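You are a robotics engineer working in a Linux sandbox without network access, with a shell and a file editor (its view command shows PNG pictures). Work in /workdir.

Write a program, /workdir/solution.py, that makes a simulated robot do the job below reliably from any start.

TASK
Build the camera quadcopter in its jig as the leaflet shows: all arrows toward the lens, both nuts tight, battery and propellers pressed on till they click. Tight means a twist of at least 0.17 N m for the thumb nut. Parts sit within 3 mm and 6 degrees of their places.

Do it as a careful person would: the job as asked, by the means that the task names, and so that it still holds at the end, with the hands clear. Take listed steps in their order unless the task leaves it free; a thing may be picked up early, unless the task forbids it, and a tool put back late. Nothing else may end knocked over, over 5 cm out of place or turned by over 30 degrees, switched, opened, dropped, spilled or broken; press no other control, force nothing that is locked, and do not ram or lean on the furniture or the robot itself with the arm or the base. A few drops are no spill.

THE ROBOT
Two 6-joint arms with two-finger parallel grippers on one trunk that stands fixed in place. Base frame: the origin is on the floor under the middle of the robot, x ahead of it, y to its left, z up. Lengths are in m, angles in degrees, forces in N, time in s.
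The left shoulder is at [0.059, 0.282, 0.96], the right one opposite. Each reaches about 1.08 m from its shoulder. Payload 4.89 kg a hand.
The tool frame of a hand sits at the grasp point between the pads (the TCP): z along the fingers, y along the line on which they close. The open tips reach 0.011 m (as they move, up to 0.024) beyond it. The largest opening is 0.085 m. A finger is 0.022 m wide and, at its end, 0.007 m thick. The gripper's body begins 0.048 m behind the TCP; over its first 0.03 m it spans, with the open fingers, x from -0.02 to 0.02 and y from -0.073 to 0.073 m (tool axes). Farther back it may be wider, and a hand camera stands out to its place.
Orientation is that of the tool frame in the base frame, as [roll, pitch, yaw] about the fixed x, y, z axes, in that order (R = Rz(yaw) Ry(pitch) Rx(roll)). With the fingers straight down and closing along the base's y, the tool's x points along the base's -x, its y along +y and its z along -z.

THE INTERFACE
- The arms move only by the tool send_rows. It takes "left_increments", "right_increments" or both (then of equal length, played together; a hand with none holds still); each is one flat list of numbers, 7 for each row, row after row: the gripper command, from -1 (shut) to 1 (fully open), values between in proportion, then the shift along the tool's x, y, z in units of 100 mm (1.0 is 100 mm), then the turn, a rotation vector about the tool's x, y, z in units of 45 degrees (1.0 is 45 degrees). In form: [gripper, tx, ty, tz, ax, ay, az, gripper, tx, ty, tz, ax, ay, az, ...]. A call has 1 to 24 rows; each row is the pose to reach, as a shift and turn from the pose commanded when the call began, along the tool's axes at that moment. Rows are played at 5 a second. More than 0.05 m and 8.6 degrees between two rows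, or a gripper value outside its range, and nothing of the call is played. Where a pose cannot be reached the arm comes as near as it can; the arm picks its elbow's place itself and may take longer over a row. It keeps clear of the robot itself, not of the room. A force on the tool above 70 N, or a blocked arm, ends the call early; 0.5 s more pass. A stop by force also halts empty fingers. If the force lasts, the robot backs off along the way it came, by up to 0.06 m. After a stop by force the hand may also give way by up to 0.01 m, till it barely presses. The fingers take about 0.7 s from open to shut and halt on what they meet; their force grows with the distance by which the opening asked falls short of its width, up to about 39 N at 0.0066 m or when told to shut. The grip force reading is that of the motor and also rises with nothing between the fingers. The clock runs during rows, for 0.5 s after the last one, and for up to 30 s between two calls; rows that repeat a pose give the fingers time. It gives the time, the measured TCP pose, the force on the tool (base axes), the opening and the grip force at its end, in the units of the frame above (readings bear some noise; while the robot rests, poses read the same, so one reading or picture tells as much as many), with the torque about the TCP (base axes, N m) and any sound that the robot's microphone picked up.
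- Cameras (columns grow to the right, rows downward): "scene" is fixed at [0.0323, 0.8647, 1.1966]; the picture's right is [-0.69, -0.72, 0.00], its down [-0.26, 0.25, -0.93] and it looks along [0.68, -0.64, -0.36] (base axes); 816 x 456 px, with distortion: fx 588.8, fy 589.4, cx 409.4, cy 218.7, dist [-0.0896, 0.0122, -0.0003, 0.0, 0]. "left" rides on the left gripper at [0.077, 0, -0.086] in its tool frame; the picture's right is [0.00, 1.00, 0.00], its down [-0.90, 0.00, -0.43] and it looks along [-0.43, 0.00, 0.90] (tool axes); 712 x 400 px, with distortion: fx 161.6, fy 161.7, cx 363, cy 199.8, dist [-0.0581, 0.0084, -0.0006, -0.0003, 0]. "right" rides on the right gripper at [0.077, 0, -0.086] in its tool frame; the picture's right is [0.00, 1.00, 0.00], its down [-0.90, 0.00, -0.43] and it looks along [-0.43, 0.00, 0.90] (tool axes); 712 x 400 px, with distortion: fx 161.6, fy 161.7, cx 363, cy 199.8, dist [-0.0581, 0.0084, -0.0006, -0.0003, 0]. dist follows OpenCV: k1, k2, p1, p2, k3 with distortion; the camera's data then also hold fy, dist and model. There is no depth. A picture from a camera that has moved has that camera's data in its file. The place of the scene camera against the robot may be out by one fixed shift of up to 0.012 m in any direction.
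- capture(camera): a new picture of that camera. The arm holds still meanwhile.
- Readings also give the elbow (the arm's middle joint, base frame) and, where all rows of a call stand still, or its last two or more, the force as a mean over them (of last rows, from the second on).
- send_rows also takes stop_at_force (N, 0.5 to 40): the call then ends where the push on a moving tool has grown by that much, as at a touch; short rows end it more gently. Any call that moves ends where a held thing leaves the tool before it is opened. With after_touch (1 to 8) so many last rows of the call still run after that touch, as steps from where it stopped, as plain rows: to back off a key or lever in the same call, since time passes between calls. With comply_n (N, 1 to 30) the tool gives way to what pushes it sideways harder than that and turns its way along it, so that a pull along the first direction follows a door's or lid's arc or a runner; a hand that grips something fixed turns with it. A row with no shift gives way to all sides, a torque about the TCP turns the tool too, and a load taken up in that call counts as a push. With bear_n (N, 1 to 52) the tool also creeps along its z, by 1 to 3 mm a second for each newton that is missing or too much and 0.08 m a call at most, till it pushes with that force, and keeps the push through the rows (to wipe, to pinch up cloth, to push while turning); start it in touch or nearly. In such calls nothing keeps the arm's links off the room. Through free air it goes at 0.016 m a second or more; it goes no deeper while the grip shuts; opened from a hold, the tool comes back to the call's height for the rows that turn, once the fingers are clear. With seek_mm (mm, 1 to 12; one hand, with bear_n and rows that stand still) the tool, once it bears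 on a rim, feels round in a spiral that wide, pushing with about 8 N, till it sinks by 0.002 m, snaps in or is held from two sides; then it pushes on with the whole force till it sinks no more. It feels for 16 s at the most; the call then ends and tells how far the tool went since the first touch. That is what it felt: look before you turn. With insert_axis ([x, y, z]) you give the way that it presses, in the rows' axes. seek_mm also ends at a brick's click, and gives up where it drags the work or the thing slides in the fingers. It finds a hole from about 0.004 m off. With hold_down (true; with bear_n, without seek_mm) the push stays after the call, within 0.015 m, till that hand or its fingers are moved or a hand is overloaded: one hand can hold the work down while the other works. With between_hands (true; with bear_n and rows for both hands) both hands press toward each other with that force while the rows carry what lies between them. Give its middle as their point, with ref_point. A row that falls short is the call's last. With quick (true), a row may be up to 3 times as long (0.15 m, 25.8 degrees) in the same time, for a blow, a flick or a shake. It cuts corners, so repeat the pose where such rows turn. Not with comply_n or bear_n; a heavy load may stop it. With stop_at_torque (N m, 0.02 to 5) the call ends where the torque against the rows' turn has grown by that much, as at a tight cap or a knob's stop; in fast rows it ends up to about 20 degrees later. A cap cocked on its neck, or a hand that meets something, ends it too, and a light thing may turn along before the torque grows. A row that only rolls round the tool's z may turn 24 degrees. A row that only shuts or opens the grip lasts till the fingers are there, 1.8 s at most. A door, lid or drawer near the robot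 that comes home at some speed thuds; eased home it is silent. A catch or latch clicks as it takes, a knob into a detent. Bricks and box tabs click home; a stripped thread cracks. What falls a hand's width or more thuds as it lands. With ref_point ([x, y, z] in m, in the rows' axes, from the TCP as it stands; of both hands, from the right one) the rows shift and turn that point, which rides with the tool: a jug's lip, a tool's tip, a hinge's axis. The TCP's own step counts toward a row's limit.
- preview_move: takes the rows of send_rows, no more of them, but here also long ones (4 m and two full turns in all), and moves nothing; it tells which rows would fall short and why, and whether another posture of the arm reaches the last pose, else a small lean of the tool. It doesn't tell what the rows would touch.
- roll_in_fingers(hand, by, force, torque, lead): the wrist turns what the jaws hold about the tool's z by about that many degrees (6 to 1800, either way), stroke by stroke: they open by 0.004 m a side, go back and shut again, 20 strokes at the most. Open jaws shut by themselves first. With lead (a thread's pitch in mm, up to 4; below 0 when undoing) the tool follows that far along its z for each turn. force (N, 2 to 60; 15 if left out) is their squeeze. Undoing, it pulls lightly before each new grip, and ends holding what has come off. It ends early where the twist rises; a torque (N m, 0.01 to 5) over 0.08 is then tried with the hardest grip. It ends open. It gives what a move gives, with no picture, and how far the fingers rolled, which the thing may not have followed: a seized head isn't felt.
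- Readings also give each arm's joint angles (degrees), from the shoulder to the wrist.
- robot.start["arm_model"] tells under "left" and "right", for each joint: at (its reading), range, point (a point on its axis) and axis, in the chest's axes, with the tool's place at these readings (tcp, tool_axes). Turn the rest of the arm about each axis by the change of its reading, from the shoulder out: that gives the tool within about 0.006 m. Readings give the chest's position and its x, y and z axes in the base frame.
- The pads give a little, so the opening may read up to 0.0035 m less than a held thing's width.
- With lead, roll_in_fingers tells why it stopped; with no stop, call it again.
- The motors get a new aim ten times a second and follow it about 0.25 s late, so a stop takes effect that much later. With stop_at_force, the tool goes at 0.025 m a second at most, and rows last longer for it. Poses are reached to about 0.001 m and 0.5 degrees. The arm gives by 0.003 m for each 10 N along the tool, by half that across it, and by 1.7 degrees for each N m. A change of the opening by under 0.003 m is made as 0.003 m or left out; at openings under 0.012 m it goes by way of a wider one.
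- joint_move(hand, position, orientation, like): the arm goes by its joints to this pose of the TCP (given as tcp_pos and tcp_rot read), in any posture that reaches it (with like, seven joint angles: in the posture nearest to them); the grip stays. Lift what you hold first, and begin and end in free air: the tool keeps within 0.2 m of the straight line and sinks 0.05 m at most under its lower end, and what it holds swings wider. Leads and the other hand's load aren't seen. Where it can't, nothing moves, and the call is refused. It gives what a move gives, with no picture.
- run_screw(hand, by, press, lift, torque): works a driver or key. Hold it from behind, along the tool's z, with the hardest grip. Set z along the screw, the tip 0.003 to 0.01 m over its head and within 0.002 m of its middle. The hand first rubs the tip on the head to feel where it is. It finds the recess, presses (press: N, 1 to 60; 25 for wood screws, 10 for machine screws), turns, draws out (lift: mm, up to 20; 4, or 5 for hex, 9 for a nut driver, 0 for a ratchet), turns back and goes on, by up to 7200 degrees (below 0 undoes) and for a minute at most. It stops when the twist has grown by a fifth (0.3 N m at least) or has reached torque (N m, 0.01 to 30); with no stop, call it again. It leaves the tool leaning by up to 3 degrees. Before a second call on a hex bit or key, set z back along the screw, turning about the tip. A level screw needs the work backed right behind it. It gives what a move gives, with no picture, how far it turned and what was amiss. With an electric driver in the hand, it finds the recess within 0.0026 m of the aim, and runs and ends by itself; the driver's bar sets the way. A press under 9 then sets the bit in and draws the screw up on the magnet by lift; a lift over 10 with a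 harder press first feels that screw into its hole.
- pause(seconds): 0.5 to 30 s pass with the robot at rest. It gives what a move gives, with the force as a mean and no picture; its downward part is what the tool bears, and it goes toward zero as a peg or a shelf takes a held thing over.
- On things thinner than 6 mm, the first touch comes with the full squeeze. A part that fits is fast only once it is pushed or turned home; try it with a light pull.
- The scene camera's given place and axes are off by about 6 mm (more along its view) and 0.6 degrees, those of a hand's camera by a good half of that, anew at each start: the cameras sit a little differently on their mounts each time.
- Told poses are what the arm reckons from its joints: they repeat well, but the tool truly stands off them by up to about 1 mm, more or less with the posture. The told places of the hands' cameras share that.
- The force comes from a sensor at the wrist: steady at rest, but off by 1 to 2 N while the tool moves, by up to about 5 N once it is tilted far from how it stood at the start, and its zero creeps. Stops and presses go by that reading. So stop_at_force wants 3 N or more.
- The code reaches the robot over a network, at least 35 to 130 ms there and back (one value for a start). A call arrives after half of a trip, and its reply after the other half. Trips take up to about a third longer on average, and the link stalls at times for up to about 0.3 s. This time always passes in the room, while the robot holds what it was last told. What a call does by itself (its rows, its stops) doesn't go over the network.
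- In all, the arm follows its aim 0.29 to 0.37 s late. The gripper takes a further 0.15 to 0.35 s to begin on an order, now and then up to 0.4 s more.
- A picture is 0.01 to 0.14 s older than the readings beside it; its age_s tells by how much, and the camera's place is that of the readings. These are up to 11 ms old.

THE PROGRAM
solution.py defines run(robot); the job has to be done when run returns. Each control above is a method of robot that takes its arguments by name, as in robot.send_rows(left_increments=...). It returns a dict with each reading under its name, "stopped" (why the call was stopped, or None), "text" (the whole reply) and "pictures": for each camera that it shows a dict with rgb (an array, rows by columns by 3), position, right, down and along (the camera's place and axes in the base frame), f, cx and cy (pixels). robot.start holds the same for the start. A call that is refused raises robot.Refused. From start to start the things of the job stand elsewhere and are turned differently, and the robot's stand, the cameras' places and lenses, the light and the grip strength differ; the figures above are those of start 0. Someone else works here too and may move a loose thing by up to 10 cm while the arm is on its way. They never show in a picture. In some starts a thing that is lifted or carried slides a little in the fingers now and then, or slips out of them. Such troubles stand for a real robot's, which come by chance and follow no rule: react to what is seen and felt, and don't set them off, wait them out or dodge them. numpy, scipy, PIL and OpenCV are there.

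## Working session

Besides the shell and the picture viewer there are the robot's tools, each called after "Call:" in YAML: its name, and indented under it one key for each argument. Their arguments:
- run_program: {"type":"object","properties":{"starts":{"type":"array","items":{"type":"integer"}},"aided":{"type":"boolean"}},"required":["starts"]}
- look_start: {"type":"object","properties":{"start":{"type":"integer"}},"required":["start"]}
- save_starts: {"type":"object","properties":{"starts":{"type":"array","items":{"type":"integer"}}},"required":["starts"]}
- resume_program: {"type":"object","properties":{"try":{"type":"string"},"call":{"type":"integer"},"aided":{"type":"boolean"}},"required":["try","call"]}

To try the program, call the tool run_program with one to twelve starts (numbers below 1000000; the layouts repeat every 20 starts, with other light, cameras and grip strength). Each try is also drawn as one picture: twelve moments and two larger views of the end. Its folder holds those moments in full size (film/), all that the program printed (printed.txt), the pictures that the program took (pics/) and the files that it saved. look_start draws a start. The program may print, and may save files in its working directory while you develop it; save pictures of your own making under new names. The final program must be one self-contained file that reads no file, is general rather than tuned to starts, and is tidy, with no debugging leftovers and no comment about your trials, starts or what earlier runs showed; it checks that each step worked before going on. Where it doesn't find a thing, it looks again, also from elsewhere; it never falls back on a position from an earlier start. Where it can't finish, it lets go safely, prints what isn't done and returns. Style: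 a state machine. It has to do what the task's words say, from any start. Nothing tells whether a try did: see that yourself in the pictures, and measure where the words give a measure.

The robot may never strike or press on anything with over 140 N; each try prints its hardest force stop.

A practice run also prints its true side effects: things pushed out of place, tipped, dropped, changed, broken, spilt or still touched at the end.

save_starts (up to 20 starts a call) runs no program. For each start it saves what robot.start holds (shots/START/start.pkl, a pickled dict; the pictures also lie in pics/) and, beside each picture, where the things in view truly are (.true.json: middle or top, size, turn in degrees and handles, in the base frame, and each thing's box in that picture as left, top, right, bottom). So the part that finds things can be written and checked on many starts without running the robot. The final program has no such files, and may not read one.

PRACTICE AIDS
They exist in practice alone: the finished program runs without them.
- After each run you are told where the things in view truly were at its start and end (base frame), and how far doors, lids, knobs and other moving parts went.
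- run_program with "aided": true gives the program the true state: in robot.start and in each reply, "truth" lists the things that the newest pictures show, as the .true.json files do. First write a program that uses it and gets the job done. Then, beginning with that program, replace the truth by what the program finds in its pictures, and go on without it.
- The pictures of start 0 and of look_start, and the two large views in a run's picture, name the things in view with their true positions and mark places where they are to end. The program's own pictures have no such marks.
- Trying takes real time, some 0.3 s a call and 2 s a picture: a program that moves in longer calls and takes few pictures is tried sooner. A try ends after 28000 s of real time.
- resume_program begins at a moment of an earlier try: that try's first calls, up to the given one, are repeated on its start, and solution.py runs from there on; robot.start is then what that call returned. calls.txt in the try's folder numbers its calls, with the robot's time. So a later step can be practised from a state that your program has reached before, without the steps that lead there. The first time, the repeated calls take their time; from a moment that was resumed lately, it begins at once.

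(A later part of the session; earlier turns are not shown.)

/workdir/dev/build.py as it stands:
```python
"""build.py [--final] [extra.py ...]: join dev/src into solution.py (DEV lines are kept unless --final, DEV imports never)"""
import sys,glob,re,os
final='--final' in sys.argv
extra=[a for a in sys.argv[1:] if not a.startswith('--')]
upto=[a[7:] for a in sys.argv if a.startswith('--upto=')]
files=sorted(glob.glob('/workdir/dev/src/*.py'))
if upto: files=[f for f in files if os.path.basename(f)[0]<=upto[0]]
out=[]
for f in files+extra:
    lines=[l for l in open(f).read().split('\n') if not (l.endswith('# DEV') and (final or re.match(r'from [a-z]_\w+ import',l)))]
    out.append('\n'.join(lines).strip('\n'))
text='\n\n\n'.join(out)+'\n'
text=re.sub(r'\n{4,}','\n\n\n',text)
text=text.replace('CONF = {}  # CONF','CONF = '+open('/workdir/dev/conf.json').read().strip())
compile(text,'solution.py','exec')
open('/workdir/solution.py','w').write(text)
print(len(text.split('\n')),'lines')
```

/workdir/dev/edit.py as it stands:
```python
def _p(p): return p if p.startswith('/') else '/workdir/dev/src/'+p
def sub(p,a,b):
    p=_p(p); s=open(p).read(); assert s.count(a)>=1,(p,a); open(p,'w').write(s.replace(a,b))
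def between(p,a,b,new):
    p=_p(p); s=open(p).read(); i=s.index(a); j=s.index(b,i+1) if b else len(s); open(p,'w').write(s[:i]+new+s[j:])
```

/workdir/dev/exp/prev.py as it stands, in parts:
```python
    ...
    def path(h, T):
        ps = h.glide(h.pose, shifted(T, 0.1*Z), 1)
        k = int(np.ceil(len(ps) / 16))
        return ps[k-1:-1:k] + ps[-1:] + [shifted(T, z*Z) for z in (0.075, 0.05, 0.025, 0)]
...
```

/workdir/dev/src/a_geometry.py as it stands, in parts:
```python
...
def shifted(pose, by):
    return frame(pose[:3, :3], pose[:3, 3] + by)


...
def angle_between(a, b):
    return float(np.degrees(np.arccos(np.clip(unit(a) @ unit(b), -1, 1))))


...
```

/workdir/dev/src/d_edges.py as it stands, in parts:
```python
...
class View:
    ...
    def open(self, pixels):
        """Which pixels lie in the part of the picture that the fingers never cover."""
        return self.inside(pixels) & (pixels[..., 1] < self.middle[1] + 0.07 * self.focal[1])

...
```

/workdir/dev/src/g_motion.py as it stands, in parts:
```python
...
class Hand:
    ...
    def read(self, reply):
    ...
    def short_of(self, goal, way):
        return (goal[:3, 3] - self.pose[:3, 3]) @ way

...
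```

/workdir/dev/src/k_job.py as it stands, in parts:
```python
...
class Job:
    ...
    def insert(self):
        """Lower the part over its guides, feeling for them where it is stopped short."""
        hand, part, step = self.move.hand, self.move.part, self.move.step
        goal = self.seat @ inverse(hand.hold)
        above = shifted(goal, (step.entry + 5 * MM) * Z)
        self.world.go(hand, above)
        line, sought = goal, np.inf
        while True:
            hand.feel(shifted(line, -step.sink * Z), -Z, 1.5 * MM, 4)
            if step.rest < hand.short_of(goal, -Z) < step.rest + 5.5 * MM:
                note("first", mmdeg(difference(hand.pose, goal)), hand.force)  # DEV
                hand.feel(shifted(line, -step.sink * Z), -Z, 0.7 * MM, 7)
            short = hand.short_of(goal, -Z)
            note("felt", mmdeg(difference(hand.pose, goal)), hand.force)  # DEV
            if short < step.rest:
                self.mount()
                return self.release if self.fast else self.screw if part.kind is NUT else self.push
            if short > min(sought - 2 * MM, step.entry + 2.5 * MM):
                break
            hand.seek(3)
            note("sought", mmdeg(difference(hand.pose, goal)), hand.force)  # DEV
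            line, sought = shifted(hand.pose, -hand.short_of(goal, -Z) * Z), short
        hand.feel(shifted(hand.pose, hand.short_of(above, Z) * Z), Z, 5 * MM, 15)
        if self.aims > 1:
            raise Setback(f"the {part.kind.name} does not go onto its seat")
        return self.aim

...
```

Call:
run_program:
  starts: [197,198,199,200,201,202,203,204]

```text
start 197: the program ran to its end; ended at 1461 s after 672 calls; force stops 0; side effects: none; picture: runs/037_start197/film.png
truly, at the start (base frame, m): motor arm middle [0.471, 0.116, 0.762], turned 1.0 degrees; motor arm middle [0.828, 0.483, 0.762], turned 162.0 degrees; motor arm middle [0.497, 0.416, 0.762], turned 89.0 degrees; motor arm middle [0.477, 0.565, 0.762], turned -25.0 degrees; clamp plate middle [0.753, 0.039, 0.756], turned 14.0 degrees; speed controller middle [0.522, -0.364, 0.744], turned -16.0 degrees; flight controller middle [0.624, -0.228, 0.744], turned 23.0 degrees; flight camera middle [0.614, -0.346, 0.751], turned 93.0 degrees; spacer sleeve middle [0.799, -0.157, 0.753], turned -174.0 degrees; spacer sleeve middle [0.775, -0.083, 0.753], turned -5.0 degrees; top deck middle [0.666, -0.152, 0.758], turned -93.0 degrees; green propeller middle [0.661, 0.422, 0.754], turned 153.0 degrees; orange propeller middle [0.768, 0.36, 0.746], turned -87.0 degrees; green propeller middle [0.552, 0.254, 0.746], turned 46.0 degrees; orange propeller middle [0.68, 0.209, 0.748], turned 37.0 degrees; thumb nut middle [0.664, -0.366, 0.747], turned -57.0 degrees
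truly, at the end (base frame, m): motor arm middle [0.679, 0.051, 0.78], turned -45.0 degrees; motor arm middle [0.58, 0.051, 0.78], turned -136.0 degrees; motor arm middle [0.581, 0.149, 0.78], turned 135.0 degrees; motor arm middle [0.679, 0.149, 0.78], turned 45.0 degrees; clamp plate middle [0.618, 0.1, 0.78], turned -90.0 degrees; speed controller middle [0.63, 0.1, 0.776], turned -90.0 degrees; flight controller middle [0.63, 0.1, 0.785], turned -90.0 degrees; flight camera middle [0.559, 0.101, 0.783], turned -91.0 degrees; top deck middle [0.621, 0.1, 0.803], turned -90.0 degrees; green propeller middle [0.552, 0.177, 0.794], turned 137.0 degrees; orange propeller middle [0.708, 0.177, 0.794], turned -137.0 degrees; green propeller middle [0.707, 0.022, 0.794], turned -43.0 degrees; orange propeller middle [0.551, 0.023, 0.794], turned -139.0 degrees; thumb nut middle [0.586, 0.1, 0.808], turned -105.0 degrees; thumb nut middle [0.674, 0.1, 0.807], turned 83.0 degrees; yellow battery middle [0.63, 0.1, 0.811], turned 90.0 degrees
The quadcopter is built.
real 1704 cpu 60 seated 18

start 198: the program ran to its end; ended at 1317 s after 617 calls; force stops 0; side effects: none; picture: runs/037_start198/film.png
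truly, at the start (base frame, m): motor arm middle [0.787, 0.301, 0.762], turned -83.0 degrees; motor arm middle [1.061, 0.349, 0.762], turned -68.0 degrees; motor arm middle [0.68, 0.239, 0.762], turned 70.0 degrees; motor arm middle [0.734, 0.4, 0.762], turned -3.0 degrees; clamp plate middle [0.908, -0.402, 0.757], turned 92.0 degrees; speed controller middle [0.999, -0.378, 0.744], turned -17.0 degrees; flight controller middle [0.785, -0.357, 0.744], turned -65.0 degrees; flight camera middle [0.713, -0.06, 0.751], turned 67.0 degrees; spacer sleeve middle [0.641, -0.002, 0.753], turned -2.0 degrees; spacer sleeve middle [0.729, -0.31, 0.753], turned 175.0 degrees; top deck middle [0.867, -0.219, 0.758], turned -105.0 degrees; green propeller middle [0.763, 0.459, 0.746], turned -177.0 degrees; orange propeller middle [0.938, 0.539, 0.746], turned -33.0 degrees; green propeller middle [0.977, 0.094, 0.746], turned 120.0 degrees; orange propeller middle [0.979, 0.259, 0.746], turned 108.0 degrees; thumb nut middle [0.659, 0.146, 0.747], turned 94.0 degrees
truly, at the end (base frame, m): motor arm middle [0.879, 0.099, 0.78], turned 45.0 degrees; motor arm middle [0.78, 0.099, 0.78], turned 135.0 degrees; motor arm middle [0.879, 0.002, 0.78], turned -44.0 degrees; motor arm middle [0.781, 0.001, 0.78], turned -135.0 degrees; clamp plate middle [0.818, 0.05, 0.78], turned -90.0 degrees; speed controller middle [0.83, 0.05, 0.776], turned -90.0 degrees; flight controller middle [0.83, 0.051, 0.785], turned -90.0 degrees; flight camera middle [0.759, 0.051, 0.783], turned -90.0 degrees; top deck middle [0.821, 0.051, 0.803], turned -90.0 degrees; green propeller middle [0.908, -0.026, 0.794], turned 138.0 degrees; orange propeller middle [0.753, -0.028, 0.794], turned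 43.0 degrees; green propeller middle [0.752, 0.128, 0.794], turned 137.0 degrees; orange propeller middle [0.907, 0.128, 0.794], turned -137.0 degrees; thumb nut middle [0.874, 0.05, 0.808], turned 1.0 degrees; thumb nut middle [0.786, 0.05, 0.807], turned -44.0 degrees; yellow battery middle [0.829, 0.051, 0.812], turned 90.0 degrees
The quadcopter is built.
real 1573 cpu 57 seated 18

start 199: the program ran to its end; ended at 1445 s after 674 calls; force stops 0; side effects: none; picture: runs/037_start199/film.png
truly, at the start (base frame, m): motor arm middle [0.67, 0.212, 0.762], turned -106.0 degrees; motor arm middle [0.741, 0.329, 0.762], turned 1.0 degrees; motor arm middle [0.705, 0.395, 0.762], turned 15.0 degrees; motor arm middle [0.728, 0.502, 0.762], turned -108.0 degrees; clamp plate middle [0.859, -0.331, 0.752], turned 124.0 degrees; speed controller middle [0.676, -0.305, 0.744], turned -37.0 degrees; flight controller middle [0.706, 0.01, 0.744], turned 82.0 degrees; flight camera middle [0.658, 0.065, 0.751], turned -93.0 degrees; spacer sleeve middle [0.804, 0.001, 0.759], turned 139.0 degrees; spacer sleeve middle [0.636, -0.043, 0.753], turned -177.0 degrees; top deck middle [0.907, -0.177, 0.758], turned -66.0 degrees; green propeller middle [0.952, 0.269, 0.746], turned 101.0 degrees; orange propeller middle [0.879, 0.57, 0.746], turned -51.0 degrees; green propeller middle [0.853, 0.434, 0.754], turned 86.0 degrees; orange propeller middle [0.833, 0.209, 0.748], turned 41.0 degrees; thumb nut middle [0.632, -0.146, 0.747], turned 79.0 degrees
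truly, at the end (base frame, m): motor arm middle [0.78, 0.052, 0.78], turned -135.0 degrees; motor arm middle [0.879, 0.052, 0.78], turned -44.0 degrees; motor arm middle [0.879, 0.149, 0.78], turned 44.0 degrees; motor arm middle [0.781, 0.15, 0.78], turned 135.0 degrees; clamp plate middle [0.818, 0.1, 0.78], turned -90.0 degrees; flight controller middle [0.83, 0.101, 0.785], turned -89.0 degrees; flight camera middle [0.759, 0.1, 0.783], turned -89.0 degrees; top deck middle [0.82, 0.101, 0.803], turned -90.0 degrees; green propeller middle [0.753, 0.178, 0.794], turned 137.0 degrees; orange propeller middle [0.751, 0.023, 0.794], turned 43.0 degrees; green propeller middle [0.907, 0.023, 0.794], turned -43.0 degrees; orange propeller middle [0.908, 0.177, 0.794], turned 43.0 degrees; thumb nut middle [0.874, 0.1, 0.808], turned 7.0 degrees; thumb nut middle [0.786, 0.1, 0.807], turned 27.0 degrees; yellow battery middle [0.829, 0.101, 0.811], turned -90.0 degrees
The quadcopter is built.
real 1818 cpu 64 seated 18

start 200: the program ran to its end; ended at 1453 s after 701 calls; force stops 0; side effects: none; picture: runs/037_start200/film.png
truly, at the start (base frame, m): motor arm middle [0.564, 0.206, 0.762], turned -89.0 degrees; motor arm middle [0.672, 0.632, 0.762], turned -78.0 degrees; motor arm middle [0.699, 0.506, 0.762], turned 14.0 degrees; motor arm middle [1.008, 0.491, 0.762], turned -77.0 degrees; clamp plate middle [0.726, -0.008, 0.757], turned -165.0 degrees; speed controller middle [0.817, -0.247, 0.744], turned -168.0 degrees; flight controller middle [0.724, -0.244, 0.744], turned -64.0 degrees; flight camera middle [0.638, 0.113, 0.751], turned 145.0 degrees; spacer sleeve middle [0.7, -0.238, 0.762], turned -23.0 degrees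; spacer sleeve middle [0.94, -0.287, 0.753], turned -16.0 degrees; top deck middle [0.843, -0.102, 0.758], turned -78.0 degrees; green propeller middle [0.697, 0.338, 0.746], turned 8.0 degrees; orange propeller middle [0.625, 0.228, 0.746], turned -104.0 degrees; green propeller middle [0.799, 0.241, 0.752], turned -143.0 degrees; orange propeller middle [0.639, 0.378, 0.746], turned 2.0 degrees; thumb nut middle [0.614, 0.017, 0.747], turned -61.0 degrees
truly, at the end (base frame, m): motor arm middle [0.731, 0.101, 0.78], turned -136.0 degrees; motor arm middle [0.828, 0.199, 0.78], turned 45.0 degrees; motor arm middle [0.829, 0.102, 0.78], turned -44.0 degrees; motor arm middle [0.73, 0.199, 0.78], turned 135.0 degrees; clamp plate middle [0.768, 0.15, 0.78], turned -90.0 degrees; speed controller middle [0.78, 0.15, 0.776], turned -90.0 degrees; flight controller middle [0.781, 0.15, 0.785], turned -90.0 degrees; flight camera middle [0.71, 0.15, 0.783], turned -90.0 degrees; top deck middle [0.771, 0.151, 0.803], turned -90.0 degrees; green propeller middle [0.701, 0.228, 0.794], turned -43.0 degrees; orange propeller middle [0.702, 0.073, 0.794], turned -138.0 degrees; green propeller middle [0.858, 0.073, 0.794], turned 137.0 degrees; orange propeller middle [0.857, 0.228, 0.794], turned 44.0 degrees; thumb nut middle [0.824, 0.15, 0.808], turned -151.0 degrees; thumb nut middle [0.736, 0.15, 0.807], turned -107.0 degrees; yellow battery middle [0.779, 0.151, 0.812], turned -90.0 degrees
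Setback in verify: the motor arm has not gone home on its seat
The quadcopter is built.
real 1817 cpu 65 seated 18

start 201: the program ran to its end; ended at 1398 s after 653 calls; force stops 0; side effects: none; picture: runs/037_start201/film.png
truly, at the start (base frame, m): motor arm middle [0.562, 0.028, 0.762], turned -100.0 degrees; motor arm middle [0.67, 0.208, 0.762], turned -54.0 degrees; motor arm middle [0.637, 0.346, 0.762], turned 47.0 degrees; motor arm middle [0.577, 0.472, 0.762], turned -130.0 degrees; clamp plate middle [0.857, -0.008, 0.756], turned -167.0 degrees; speed controller middle [0.739, -0.457, 0.744], turned -56.0 degrees; flight controller middle [0.69, -0.354, 0.744], turned 11.0 degrees; flight camera middle [0.618, -0.393, 0.751], turned 33.0 degrees; spacer sleeve middle [0.872, -0.329, 0.753], turned 40.0 degrees; spacer sleeve middle [0.969, -0.195, 0.753], turned -80.0 degrees; top deck middle [0.776, -0.212, 0.758], turned -90.0 degrees; green propeller middle [0.734, 0.332, 0.746], turned -103.0 degrees; orange propeller middle [0.859, 0.169, 0.746], turned -166.0 degrees; green propeller middle [0.91, 0.377, 0.746], turned -177.0 degrees; orange propeller middle [0.874, 0.443, 0.746], turned 142.0 degrees; thumb nut middle [0.553, -0.123, 0.747], turned 106.0 degrees
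truly, at the end (base frame, m): motor arm middle [0.681, 0.0, 0.78], turned -135.0 degrees; motor arm middle [0.778, 0.099, 0.78], turned 45.0 degrees; motor arm middle [0.779, 0.002, 0.78], turned -44.0 degrees; motor arm middle [0.681, 0.099, 0.78], turned 135.0 degrees; clamp plate middle [0.718, 0.05, 0.78], turned -90.0 degrees; speed controller middle [0.73, 0.051, 0.776], turned -90.0 degrees; flight controller middle [0.731, 0.051, 0.785], turned -90.0 degrees; flight camera middle [0.66, 0.05, 0.783], turned -90.0 degrees; top deck middle [0.721, 0.051, 0.803], turned -90.0 degrees; green propeller middle [0.652, 0.128, 0.794], turned 137.0 degrees; orange propeller middle [0.653, -0.028, 0.794], turned -137.0 degrees; green propeller middle [0.808, -0.027, 0.794], turned 138.0 degrees; orange propeller middle [0.807, 0.128, 0.794], turned -137.0 degrees; thumb nut middle [0.774, 0.05, 0.808], turned 11.0 degrees; thumb nut middle [0.686, 0.05, 0.807], turned -94.0 degrees; yellow battery middle [0.73, 0.051, 0.812], turned -90.0 degrees
Setback in verify: the clamp plate has not gone home on its seat
The quadcopter is built.
real 1692 cpu 57 seated 18

start 202: the program ran to its end; ended at 1415 s after 671 calls; force stops 0; side effects: none; picture: runs/037_start202/film.png
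truly, at the start (base frame, m): motor arm middle [0.569, 0.168, 0.762], turned 26.0 degrees; motor arm middle [0.608, 0.393, 0.762], turned -177.0 degrees; motor arm middle [0.5, 0.241, 0.762], turned -1.0 degrees; motor arm middle [0.471, 0.366, 0.762], turned -68.0 degrees; clamp plate middle [0.647, -0.445, 0.752], turned 135.0 degrees; speed controller middle [0.796, -0.32, 0.744], turned 67.0 degrees; flight controller middle [0.864, -0.381, 0.744], turned 71.0 degrees; flight camera middle [0.51, -0.082, 0.751], turned 7.0 degrees; spacer sleeve middle [0.781, -0.406, 0.753], turned -137.0 degrees; spacer sleeve middle [0.495, -0.226, 0.753], turned 71.0 degrees; top deck middle [0.668, -0.324, 0.758], turned -87.0 degrees; green propeller middle [0.62, 0.054, 0.752], turned 40.0 degrees; orange propeller middle [0.761, 0.254, 0.754], turned 37.0 degrees; green propeller middle [0.769, -0.005, 0.746], turned -111.0 degrees; orange propeller middle [0.692, -0.168, 0.746], turned 6.0 degrees; thumb nut middle [0.44, 0.016, 0.747], turned -97.0 degrees
truly, at the end (base frame, m): motor arm middle [0.678, -0.001, 0.78], turned 45.0 degrees; motor arm middle [0.58, -0.098, 0.78], turned -136.0 degrees; motor arm middle [0.678, -0.099, 0.78], turned -45.0 degrees; motor arm middle [0.581, 0.0, 0.78], turned 135.0 degrees; clamp plate middle [0.617, -0.049, 0.78], turned -90.0 degrees; speed controller middle [0.629, -0.049, 0.776], turned -90.0 degrees; flight controller middle [0.629, -0.049, 0.785], turned -90.0 degrees; flight camera middle [0.558, -0.049, 0.783], turned -91.0 degrees; spacer sleeve middle [0.673, -0.05, 0.784], turned 90.0 degrees; top deck middle [0.62, -0.049, 0.803], turned -90.0 degrees; green propeller middle [0.552, 0.028, 0.794], turned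 -43.0 degrees; orange propeller middle [0.707, 0.028, 0.794], turned 43.0 degrees; green propeller middle [0.707, -0.128, 0.794], turned 137.0 degrees; orange propeller middle [0.551, -0.126, 0.794], turned 41.0 degrees; thumb nut middle [0.586, -0.05, 0.808], turned 166.0 degrees; yellow battery middle [0.629, -0.049, 0.811], turned -91.0 degrees
Setback in aim: the clamp plate slipped out of the fingers
The quadcopter is built.
real 1780 cpu 66 seated 18

start 203: the program ran to its end; ended at 1291 s after 634 calls; force stops 0; side effects: none; picture: runs/037_start203/film.png
truly, at the start (base frame, m): motor arm middle [0.477, 0.213, 0.762], turned -159.0 degrees; motor arm middle [0.552, 0.305, 0.762], turned 18.0 degrees; motor arm middle [0.523, 0.376, 0.762], turned -6.0 degrees; motor arm middle [0.506, 0.526, 0.762], turned 64.0 degrees; clamp plate middle [0.462, 0.09, 0.757], turned 7.0 degrees; speed controller middle [0.726, -0.267, 0.744], turned 163.0 degrees; flight controller middle [0.466, 0.008, 0.744], turned -143.0 degrees; flight camera middle [0.588, -0.202, 0.751], turned 148.0 degrees; spacer sleeve middle [0.804, 0.068, 0.753], turned 165.0 degrees; spacer sleeve middle [0.416, -0.079, 0.753], turned -32.0 degrees; top deck middle [0.688, -0.133, 0.758], turned -85.0 degrees; green propeller middle [0.743, 0.485, 0.746], turned 119.0 degrees; orange propeller middle [0.59, 0.481, 0.746], turned -73.0 degrees; green propeller middle [0.685, 0.227, 0.746], turned 13.0 degrees; orange propeller middle [0.785, 0.249, 0.746], turned -87.0 degrees; thumb nut middle [0.64, -0.303, 0.747], turned 149.0 degrees
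truly, at the end (base frame, m): motor arm middle [0.581, 0.051, 0.78], turned -135.0 degrees; motor arm middle [0.679, 0.051, 0.78], turned -44.0 degrees; motor arm middle [0.679, 0.149, 0.78], turned 45.0 degrees; motor arm middle [0.582, 0.149, 0.78], turned 136.0 degrees; clamp plate middle [0.619, 0.101, 0.78], turned -90.0 degrees; speed controller middle [0.631, 0.101, 0.776], turned -90.0 degrees; flight controller middle [0.631, 0.101, 0.785], turned -90.0 degrees; flight camera middle [0.56, 0.101, 0.783], turned -91.0 degrees; top deck middle [0.621, 0.101, 0.803], turned -90.0 degrees; green propeller middle [0.553, 0.177, 0.794], turned 136.0 degrees; orange propeller middle [0.708, 0.178, 0.794], turned 43.0 degrees; green propeller middle [0.708, 0.023, 0.794], turned -42.0 degrees; orange propeller middle [0.553, 0.022, 0.794], turned 43.0 degrees; thumb nut middle [0.586, 0.1, 0.807], turned 27.0 degrees; thumb nut middle [0.674, 0.1, 0.808], turned -39.0 degrees; yellow battery middle [0.63, 0.101, 0.811], turned 90.0 degrees
The quadcopter is built.
real 1684 cpu 55 seated 18

start 204: the program ran to its end; ended at 1312 s after 647 calls; force stops 0; side effects: none; picture: runs/037_start204/film.png
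truly, at the start (base frame, m): motor arm middle [0.63, 0.109, 0.762], turned 89.0 degrees; motor arm middle [0.698, 0.296, 0.762], turned -117.0 degrees; motor arm middle [0.623, 0.403, 0.762], turned 1.0 degrees; motor arm middle [0.643, 0.513, 0.762], turned 133.0 degrees; clamp plate middle [0.757, -0.026, 0.763], turned -49.0 degrees; speed controller middle [0.939, -0.288, 0.744], turned -100.0 degrees; flight controller middle [0.864, -0.239, 0.744], turned 95.0 degrees; flight camera middle [0.916, 0.076, 0.751], turned -4.0 degrees; spacer sleeve middle [0.71, -0.251, 0.753], turned -7.0 degrees; spacer sleeve middle [0.607, -0.281, 0.753], turned -85.0 degrees; top deck middle [0.822, -0.145, 0.758], turned -86.0 degrees; green propeller middle [0.851, 0.508, 0.746], turned 18.0 degrees; orange propeller middle [0.652, 0.198, 0.747], turned 10.0 degrees; green propeller middle [0.912, 0.385, 0.746], turned 73.0 degrees; orange propeller middle [0.865, 0.222, 0.746], turned 12.0 degrees; thumb nut middle [0.671, -0.268, 0.747], turned -113.0 degrees
truly, at the end (base frame, m): motor arm middle [0.828, 0.051, 0.78], turned -45.0 degrees; motor arm middle [0.731, 0.15, 0.78], turned 135.0 degrees; motor arm middle [0.73, 0.051, 0.78], turned -135.0 degrees; motor arm middle [0.829, 0.149, 0.78], turned 44.0 degrees; clamp plate middle [0.768, 0.1, 0.78], turned -91.0 degrees; speed controller middle [0.78, 0.1, 0.776], turned -91.0 degrees; flight controller middle [0.78, 0.099, 0.785], turned -91.0 degrees; flight camera middle [0.708, 0.101, 0.783], turned -91.0 degrees; top deck middle [0.771, 0.1, 0.803], turned -91.0 degrees; green propeller middle [0.702, 0.179, 0.794], turned -44.0 degrees; orange propeller middle [0.858, 0.177, 0.794], turned 43.0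 degrees; green propeller middle [0.857, 0.022, 0.794], turned -44.0 degrees; orange propeller middle [0.702, 0.023, 0.794], turned -137.0 degrees; thumb nut middle [0.824, 0.1, 0.807], turned 101.0 degrees; thumb nut middle [0.736, 0.1, 0.808], turned 8.0 degrees; yellow battery middle [0.78, 0.1, 0.811], turned 89.0 degrees
Setback in take: the flight controller slipped out of the fingers
The quadcopter is built.
real 1636 cpu 63 seated 18
```

```bash
cd /workdir; python dev/sum.py 037 | cut -c1-900; for s in 200 201; do grep -B16 -A12 "SETBACK" runs/037_start$s/log.txt | cut -c1-170; echo; done; grep -l "pop\|Traceback" runs/037*/log.txt
```

```text
037_start197 t=1457 calls=671 79:thumb nut:relay | 123:clamp pla:relay | 157:orange pr:tilts [16.  0. 16.  0.] | 163:orange pr:tilts [17.  0. 17.  0.] | 163:orange pr:relay | 168:orange pr:slide [ 0.14 -0.43 -1.47 -0.01  0.84 -0.63] px1.0 | 185:motor arm:slide [-0.24  0.01  0.31  0.    0.92 -0.1 ] px0.8 | 191:motor arm:first+3.6>+3.7 | 191:motor arm:seek+4>+1(1.3) | 211:motor arm:slide [ 0.39 -0.1   1.02  0.01 -1.99  0.01] px1.7 | 255:clamp pla:seek+32>-1(0.6) | 346:spacer sl:seek+29>+0(1.9) | 371:spacer sl:seek+29>+0(0.5) | 576:green pro:REGRIP | 587:green pro:REGRIP | 623:orange pr:REGRIP | 636:orange pr:REGRIP
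037_start198 t=1312 calls=614 82:flight ca:relay | 332:spacer sl:seek+29>-0(1.0) | 359:top deck:first+3.2>+3.1 | 359:top deck:seek+3>+0(0.6) | 523:orange pr:seek+13>+1(2.2) | 534:orange pr:REGRIP
037_start199 t=1441 calls=672 81:spacer sl:relay | 95:flight co:relay | 173:motor arm:remeas motor q0.1 d19 | 185:motor arm:examined motor arm [719.86 442.55 761.15] 0.0 0.63 5 | 294:flight ca:first+4.5>+0.1 | 337:spacer sl:seek+29>-0(1.8) | 360:spacer sl:seek+29>-0(1.1) | 541:orange pr:REGRIP | 574:green pro:REGRIP | 587:green pro:REGRIP | 601:orange pr:tilts [16.  0. 16.  0.] | 607:orange pr:tilts [16.  0. 16.  0.] | 625:orange pr:REGRIP | 636:orange pr:REGRIP
037_start200 t=1450 calls=700 82:green pro:relay | 101:clamp pla:relay | 188:motor arm:slide [-0.   -0.08  2.01 -0.   -1.03  0.16] px1.4 | 193:motor arm:seek+9>+1(0.6) | 199:motor arm:verify[0.9, -2.4, 5.3, -4.0, -5.7, -2.1, 0.39, 0.15, 0.39] | 199:motor arm:!!motor arm has not gone home on its seat | 205:motor arm:remeas motor q0.44 d0 | 233:clamp pla:relay | 299:speed con:slide [ 0.15  0.02  1.05 -0.01 -3.09  0.03] px0.9 | 303:speed con:first+2.6>+2.6 | 303:speed con:seek+3>+1(2.0) | 329:flight ca:first+5.4>+0.5 | 345:spacer sl:relay | 394:spacer sl:seek+29>+0(0.6) | 418:spacer sl:seek+29>+0(0.6) | 626:green pro:REGRIP | 641:green pro:REGRIP | 667:orange pr:seek+13>+1(2.1)
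037_start201 t=1395 calls=652 105:motor arm:slide [-0.01  0.02 -0.15 -0.    1.19  0.01] px0.7 | 111:motor arm:first+2.3>+2.3 | 111:motor arm:seek+2>+1(2.6) | 197:clamp pla:seek+33>+12(0.7) | 197:clamp pla:seek+12>+7(2.5) | 197:clamp pla:seek+7>+1(2.7) | 207:clamp pla:verify[-0.7, 0.6, 8.5, -1.7, -7.0, -1.2, 0.62, 0.45, 0.62] | 207:clamp pla:!!clamp plate has not gone home on its seat | 244:clamp pla:seek+34>+1(0.5) | 254:speed con:remeas speed q0.01 d7 | 267:speed con:examined speed controller [ 759.68 -513.78  743.99] 0.0 0.74 | 309:flight ca:slide [ 0.3   0.05  2.24  0.01 -0.98 -0.  ] px1.9 | 380:spacer sl:seek+40>+0(0.8) | 407:top deck:first+3.3>+3.3 | 407:top deck:seek+3>+0(1.2) | 606:orange pr:REGRIP | 617:orange pr:REGRIP
037_start202 t=1411 calls=669 86:motor arm:slide [ 0.88  0.03  1.34 -0.   -3.31  0.  ] px2.8 | 105:orange pr:relay | 182:motor arm:first+6.2>+6.3 | 182:motor arm:seek+6>+4(1.2) | 182:motor arm:first+2.9>+2.5 | 182:motor arm:seek+2>+2(1.8) | 182:motor arm:first+2.1>+2.1 | 192:motor arm:slide [-0.17 -0.06  2.06 -0.01 -0.3  -0.18] px1.2 | 235:clamp pla:!!clamp plate slipped out of fingers | 246:clamp pla:examined clamp plate [ 636.27 -387.36  765.39] 11.66 0.72 5 | 289:clamp pla:seek+34>+1(0.6) | 321:flight ca:remeas flight q0.46 d1 | 377:spacer sl:seek+40>+29(0.5) | 377:spacer sl:seek+29>-0(1.8) | 402:spacer sl:seek+29>+0(0.6) | 608:green pro:REGRIP | 645:green pro:tilts [16.  0. 16.  0.] | 651:green pro:tilts [17.  0. 17.  0.]
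037_start203 t=1289 calls=633 195:clamp pla:seek+34>+0(0.5) | 244:flight ca:first+5.8>+0.4 | 287:spacer sl:seek+40>+28(0.6) | 337:top deck:seek+14>+0(1.5) | 461:battery f:first+11.1>+10.2 | 461:battery f:seek+10>+8(1.5) | 461:battery f:first+8.3>+8.4 | 468:battery f:slide [ 0.88  0.07  4.76 -0.    0.11 -0.  ] px4.3 | 481:orange pr:remeas orange q0.01 d6 | 496:orange pr:examined orange propeller [532.42 439.43 745.57] 0.0 0.77 5 | 528:orange pr:REGRIP | 598:green pro:seek+12>+1(2.7) | 609:green pro:REGRIP | 620:green pro:REGRIP
037_start204 t=1309 calls=646 109:motor arm:slide [-0.34 -0.1   0.38  0.01  1.74  0.02] px1.3 | 113:motor arm:first+1.6>+1.5 | 126:orange pr:relay | 274:flight co:!!flight controller slipped out of fingers | 290:flight co:examined flight controller [ 863.99 -239.16  744.17] 0.0 0.7 | 340:spacer sl:seek+29>+0(0.7) | 364:spacer sl:seek+29>+0(0.2) | 391:top deck:first+3.1>+3.3 | 391:top deck:seek+3>+0(1.0) | 504:battery r:relay | 509:battery r:slide [ 0.69 -0.03  0.02 -0.01  0.49  0.07] px0.7 | 588:green pro:REGRIP
shut 29.6 29.4 [ 0.3 -0.6  1.4] 29.6
hold [-0.01  0.2  -0.   -0.01  0.   -0.  ] sight [-0.15  0.34  0.09 -0.02  0.37  0.04] 0.73
== aim t=297 call=188 cpu=30
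slide [-0.   -0.08  2.01 -0.   -1.03  0.16] px 1.45 [0.49 0.42 0.42 0.39 0.38 0.38 0.39 0.4  0.25]
seat [ 0.3  -1.2   0.01 -0.   -0.   -0.12] 0.33
== insert t=306 call=193 cpu=31
   > 195 send_rows {'stop_at_force': 4} stopped in row 7 (left hand): F
felt [-0.14  0.35  8.99 -0.52 -0.52 -0.15] [-0.6 -0.6  0.5]
   > 196 send_rows {'bear_n': 8, 'seek_mm': 3} the left tool went since the first touch: [-0.0001, 0.0004, -0.0076] | stopped in row 3 (left hand): it sank and bears agai
sought [ 0.36  0.45  0.79 -3.98 -4.18 -0.32] [-0.4  0.3  1.1]
   > 197 send_rows {'stop_at_force': 4} stopped in row 3 (left hand): F
felt [ 0.16  0.45  0.79 -4.06 -4.13 -0.31] [-0.8  0.4  1.2]
== release t=315 call=197 cpu=31
== verify t=318 call=199 cpu=31
seat [-0.2   0.08 -0.12  0.    0.    0.04] 0.58
verify [ 0.88 -2.45  5.26 -4.04 -5.66 -2.07] 0.39 [0.15 0.39]
SETBACK the motor arm has not gone home on its seat
== recover t=322 call=203 cpu=32
   > 204 pause {'seconds': 1} 
== choose t=325 call=205 cpu=32
CHECKPOINT 205 seated 3
choose motor arm fit left 2.9 0 [0.73 0.2  0.78] [0.72 0.21 0.78] tilts [7. 0. 7. 0.]
== inspect t=325 call=205 cpu=32
remeasure motor arm 3 [0.44] [-0.04 -0.11 -0.    1.06 -0.74 -0.19] 7.03
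grounded -0.92
== choose t=331 call=211 cpu=32
choose motor arm fit left 0.91 0 [0.73 0.2  0.79] [0.72 0.21 0.78] tilts [7. 0. 7. 0.]
== take t=331 call=211 cpu=32
down [ 0.08 -0.19 -0.89  0.2   0.04 -0.21] [-0.2  0.3  1. ]

   > 200 send_rows {'bear_n': 8, 'seek_mm': 3} the left tool went since the first touch: [-0.0007, 0.0002, -0.0148] | stopped in row 3 (left hand): it sank and bears agai
sought [-0.71  0.03 12.16 -0.44 -5.04  0.02] [ 0.  -0.6  0.6]
   > 201 send_rows {'stop_at_force': 4} stopped in row 4 (left hand): F
felt [-0.71  0.13 12.06 -0.44 -5.04 -0.08] [ 0.3 -0.2  0.7]
   > 202 send_rows {'bear_n': 8, 'seek_mm': 3} the left tool went since the first touch: [-0.0017, 0.0006, -0.0044] | stopped in row 3 (left hand): it sank and bears agai
sought [-2.41  0.73  7.36 -1.19 -6.43 -1.13] [0.3 0.3 1. ]
   > 203 send_rows {'stop_at_force': 4} stopped in row 4 (left hand): F
felt [-2.51  0.83  7.16 -1.2  -6.43 -1.23] [ 0.6 -0.1  0.9]
   > 204 send_rows {'bear_n': 8, 'seek_mm': 3} the left tool went since the first touch: [0.0012, 0.0014, -0.0062] | stopped in row 3 (left hand): it sank and bears again
sought [-1.51  2.23  0.86 -1.86 -6.01 -2.46] [ 1.6 -0.8  1.3]
   > 205 send_rows {'stop_at_force': 4} stopped in row 3 (left hand): F
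felt [-1.51  2.03  0.96 -1.95 -5.81 -2.37] [1.  0.7 0.4]
== release t=352 call=205 cpu=24
== verify t=354 call=207 cpu=24
seat [-0.24  0.04 -0.03  0.   -0.   -0.05] 0.75
verify [-0.73  0.57  8.49 -1.73 -7.   -1.18] 0.62 [0.45 0.62]
SETBACK the clamp plate has not gone home on its seat
== recover t=358 call=211 cpu=25
   > 212 pause {'seconds': 1} 
== choose t=361 call=213 cpu=25
CHECKPOINT 213 seated 4
choose clamp plate fit left 2.71 0 [0.72 0.05 0.79] [0.73 0.05 0.78] tilts [7. 0. 7. 0.]
== audit t=361 call=213 cpu=25
seat [-0.25  0.08  0.11  0.   -0.    0.03] 0.67
verify [ 0.17  0.11 -0.05  0.12 -0.12 -0.34] 0.57 [0.57 0.57]
seat [-0.09 -0.03 -0.13 -0.    0.   -0.02] 0.74
verify [-1.02 -1.16 -0.54 -0.34  0.14 -1.75] 0.53 [0.42 0.53]
seat [ 0.21 -0.06  0.07 -0.    0.    0.01] 0.68
verify [ 0.14 -0.2   0.08 -0.15 -0.08 -0.02] 0.49 [0.49 0.51]
```

```bash
cd /workdir && cat > /tmp/an5.py <<'E'
import glob,re,numpy as np,collections
def nums(l): return [float(x) for x in re.findall(r'-?\d+\.?\d*(?:e[-+]?\d+)?',l)]
tot=collections.Counter(); big=collections.Counter()
for f in sorted(glob.glob('runs/0[23]*/log.txt')):
    L=open(f).read().split('\n'); part=''
    for i,l in enumerate(L):
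        if l.startswith('choose'): part=l.split()[1]+' '+l.split()[2]
        if l.startswith('== insert'):
            j=next(k for k in range(i+1,len(L)) if L[k].startswith('==') or k==len(L)-1)
            S=[nums(x) for x in L[i:j] if x.startswith('sought')]
            if not S: continue
            tot[part]+=1
            t=max(np.hypot(*s[3:5]) for s in S)
            if t>2:
                big[part]+=1
                v=next((x for x in L[j:j+14] if x.startswith('verify')),'')
                F=[nums(x) for x in L[i:j] if x.startswith('felt')]
                print(f[5:17],part[:8],'z',F[0][2],[(round(s[2]),round(np.hypot(*s[3:5]),1)) for s in S],L[j].split()[1],np.round(nums(v)[:6],1))
print(tot,big)
E
python /tmp/an5.py | cut -c1-220; grep -h "seek_mm" runs/037_start20[01]/log.txt | sed -E 's/.*\| stopped/stopped/' | sort | uniq -c
```

```text
021_start146 top deck z 6.92 [(5, np.float64(2.2))] recover []
021_start146 top deck z 13.42 [(5, np.float64(1.6)), (4, np.float64(2.1))] recover []
021_start146 top deck z 7.52 [(6, np.float64(1.7)), (4, np.float64(2.8))] aim []
021_start146 top deck z 6.45 [(5, np.float64(2.1))] aim []
021_start146 top deck z 6.41 [(5, np.float64(2.1))] recover []
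021_start146 top deck z 6.8 [(5, np.float64(2.8)), (5, np.float64(3.2))] aim []
021_start146 top deck z 13.29 [(5, np.float64(2.2)), (4, np.float64(3.5))] recover []
021_start146 top deck z 6.67 [(5, np.float64(2.5))] recover []
021_start146 top deck z 6.93 [(5, np.float64(2.1))] aim []
021_start146 top deck z 6.33 [(4, np.float64(2.5)), (4, np.float64(2.6))] finish []
024_start162 speed co z 4.55 [(3, np.float64(2.6))] aim [-0.   0.3  0.2 -0.   0.  -0.1]
027_start181 clamp pl z 35.65 [(1, np.float64(2.5))] release [ 0.   0.5  0.   0.1 -0.1 -0.8]
037_start200 motor ar z 8.99 [(1, np.float64(5.8))] release [ 0.9 -2.4  5.3 -4.  -5.7 -2.1]
037_start201 clamp pl z 33.36 [(12, np.float64(5.1)), (7, np.float64(6.5)), (1, np.float64(6.3))] release [-0.7  0.6  8.5 -1.7 -7.  -1.2]
Counter({'spacer sleeve': 58, 'top deck': 41, 'clamp plate': 21, 'motor arm': 8, 'orange propeller': 7, 'green propeller': 5, 'speed controller': 5, 'thumb nut': 2, 'flight controller': 2, 'battery fit': 2}) Counter({'to
      1    > 115 send_rows {'bear_n': 8, 'seek_mm': 3} the left tool went since the first touch: [-0.003, -0.0008, -0.0009]
      1    > 307 send_rows {'bear_n': 8, 'seek_mm': 3} the right tool went since the first touch: [-0.0007, -0.0017, -0.0017]
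      7 stopped in row 3 (left hand): it sank and bears again, or is held from two sides; the commanded pose is now the measured one
      3 stopped in row 3 (right hand): it sank and bears again, or is held from two sides; the commanded pose is now the measured one
```

```bash
cd /workdir && cat > /tmp/e3.py <<'E'
import sys; sys.path[:0]=['/workdir/dev']
from edit import *
k='/workdir/dev/src/k_job.py'
sub(k,'''            line, sought = shifted(hand.pose, -hand.short_of(goal, -Z) * Z), short
''','''            if angle_between(hand.pose[:3, 2], goal[:3, 2]) > 3:
                break    # the hand has only tipped over the place where the part is caught
            line, sought = shifted(hand.pose, -hand.short_of(goal, -Z) * Z), short
''')
E
python /tmp/e3.py; grep -n -A3 "def angle_between" dev/src/a_geometry.py; python dev/build.py dev/exp/harness.py
```

```text
64:def angle_between(a, b):
65-    return float(np.degrees(np.arccos(np.clip(unit(a) @ unit(b), -1, 1))))
66-
67-
2665 lines
```

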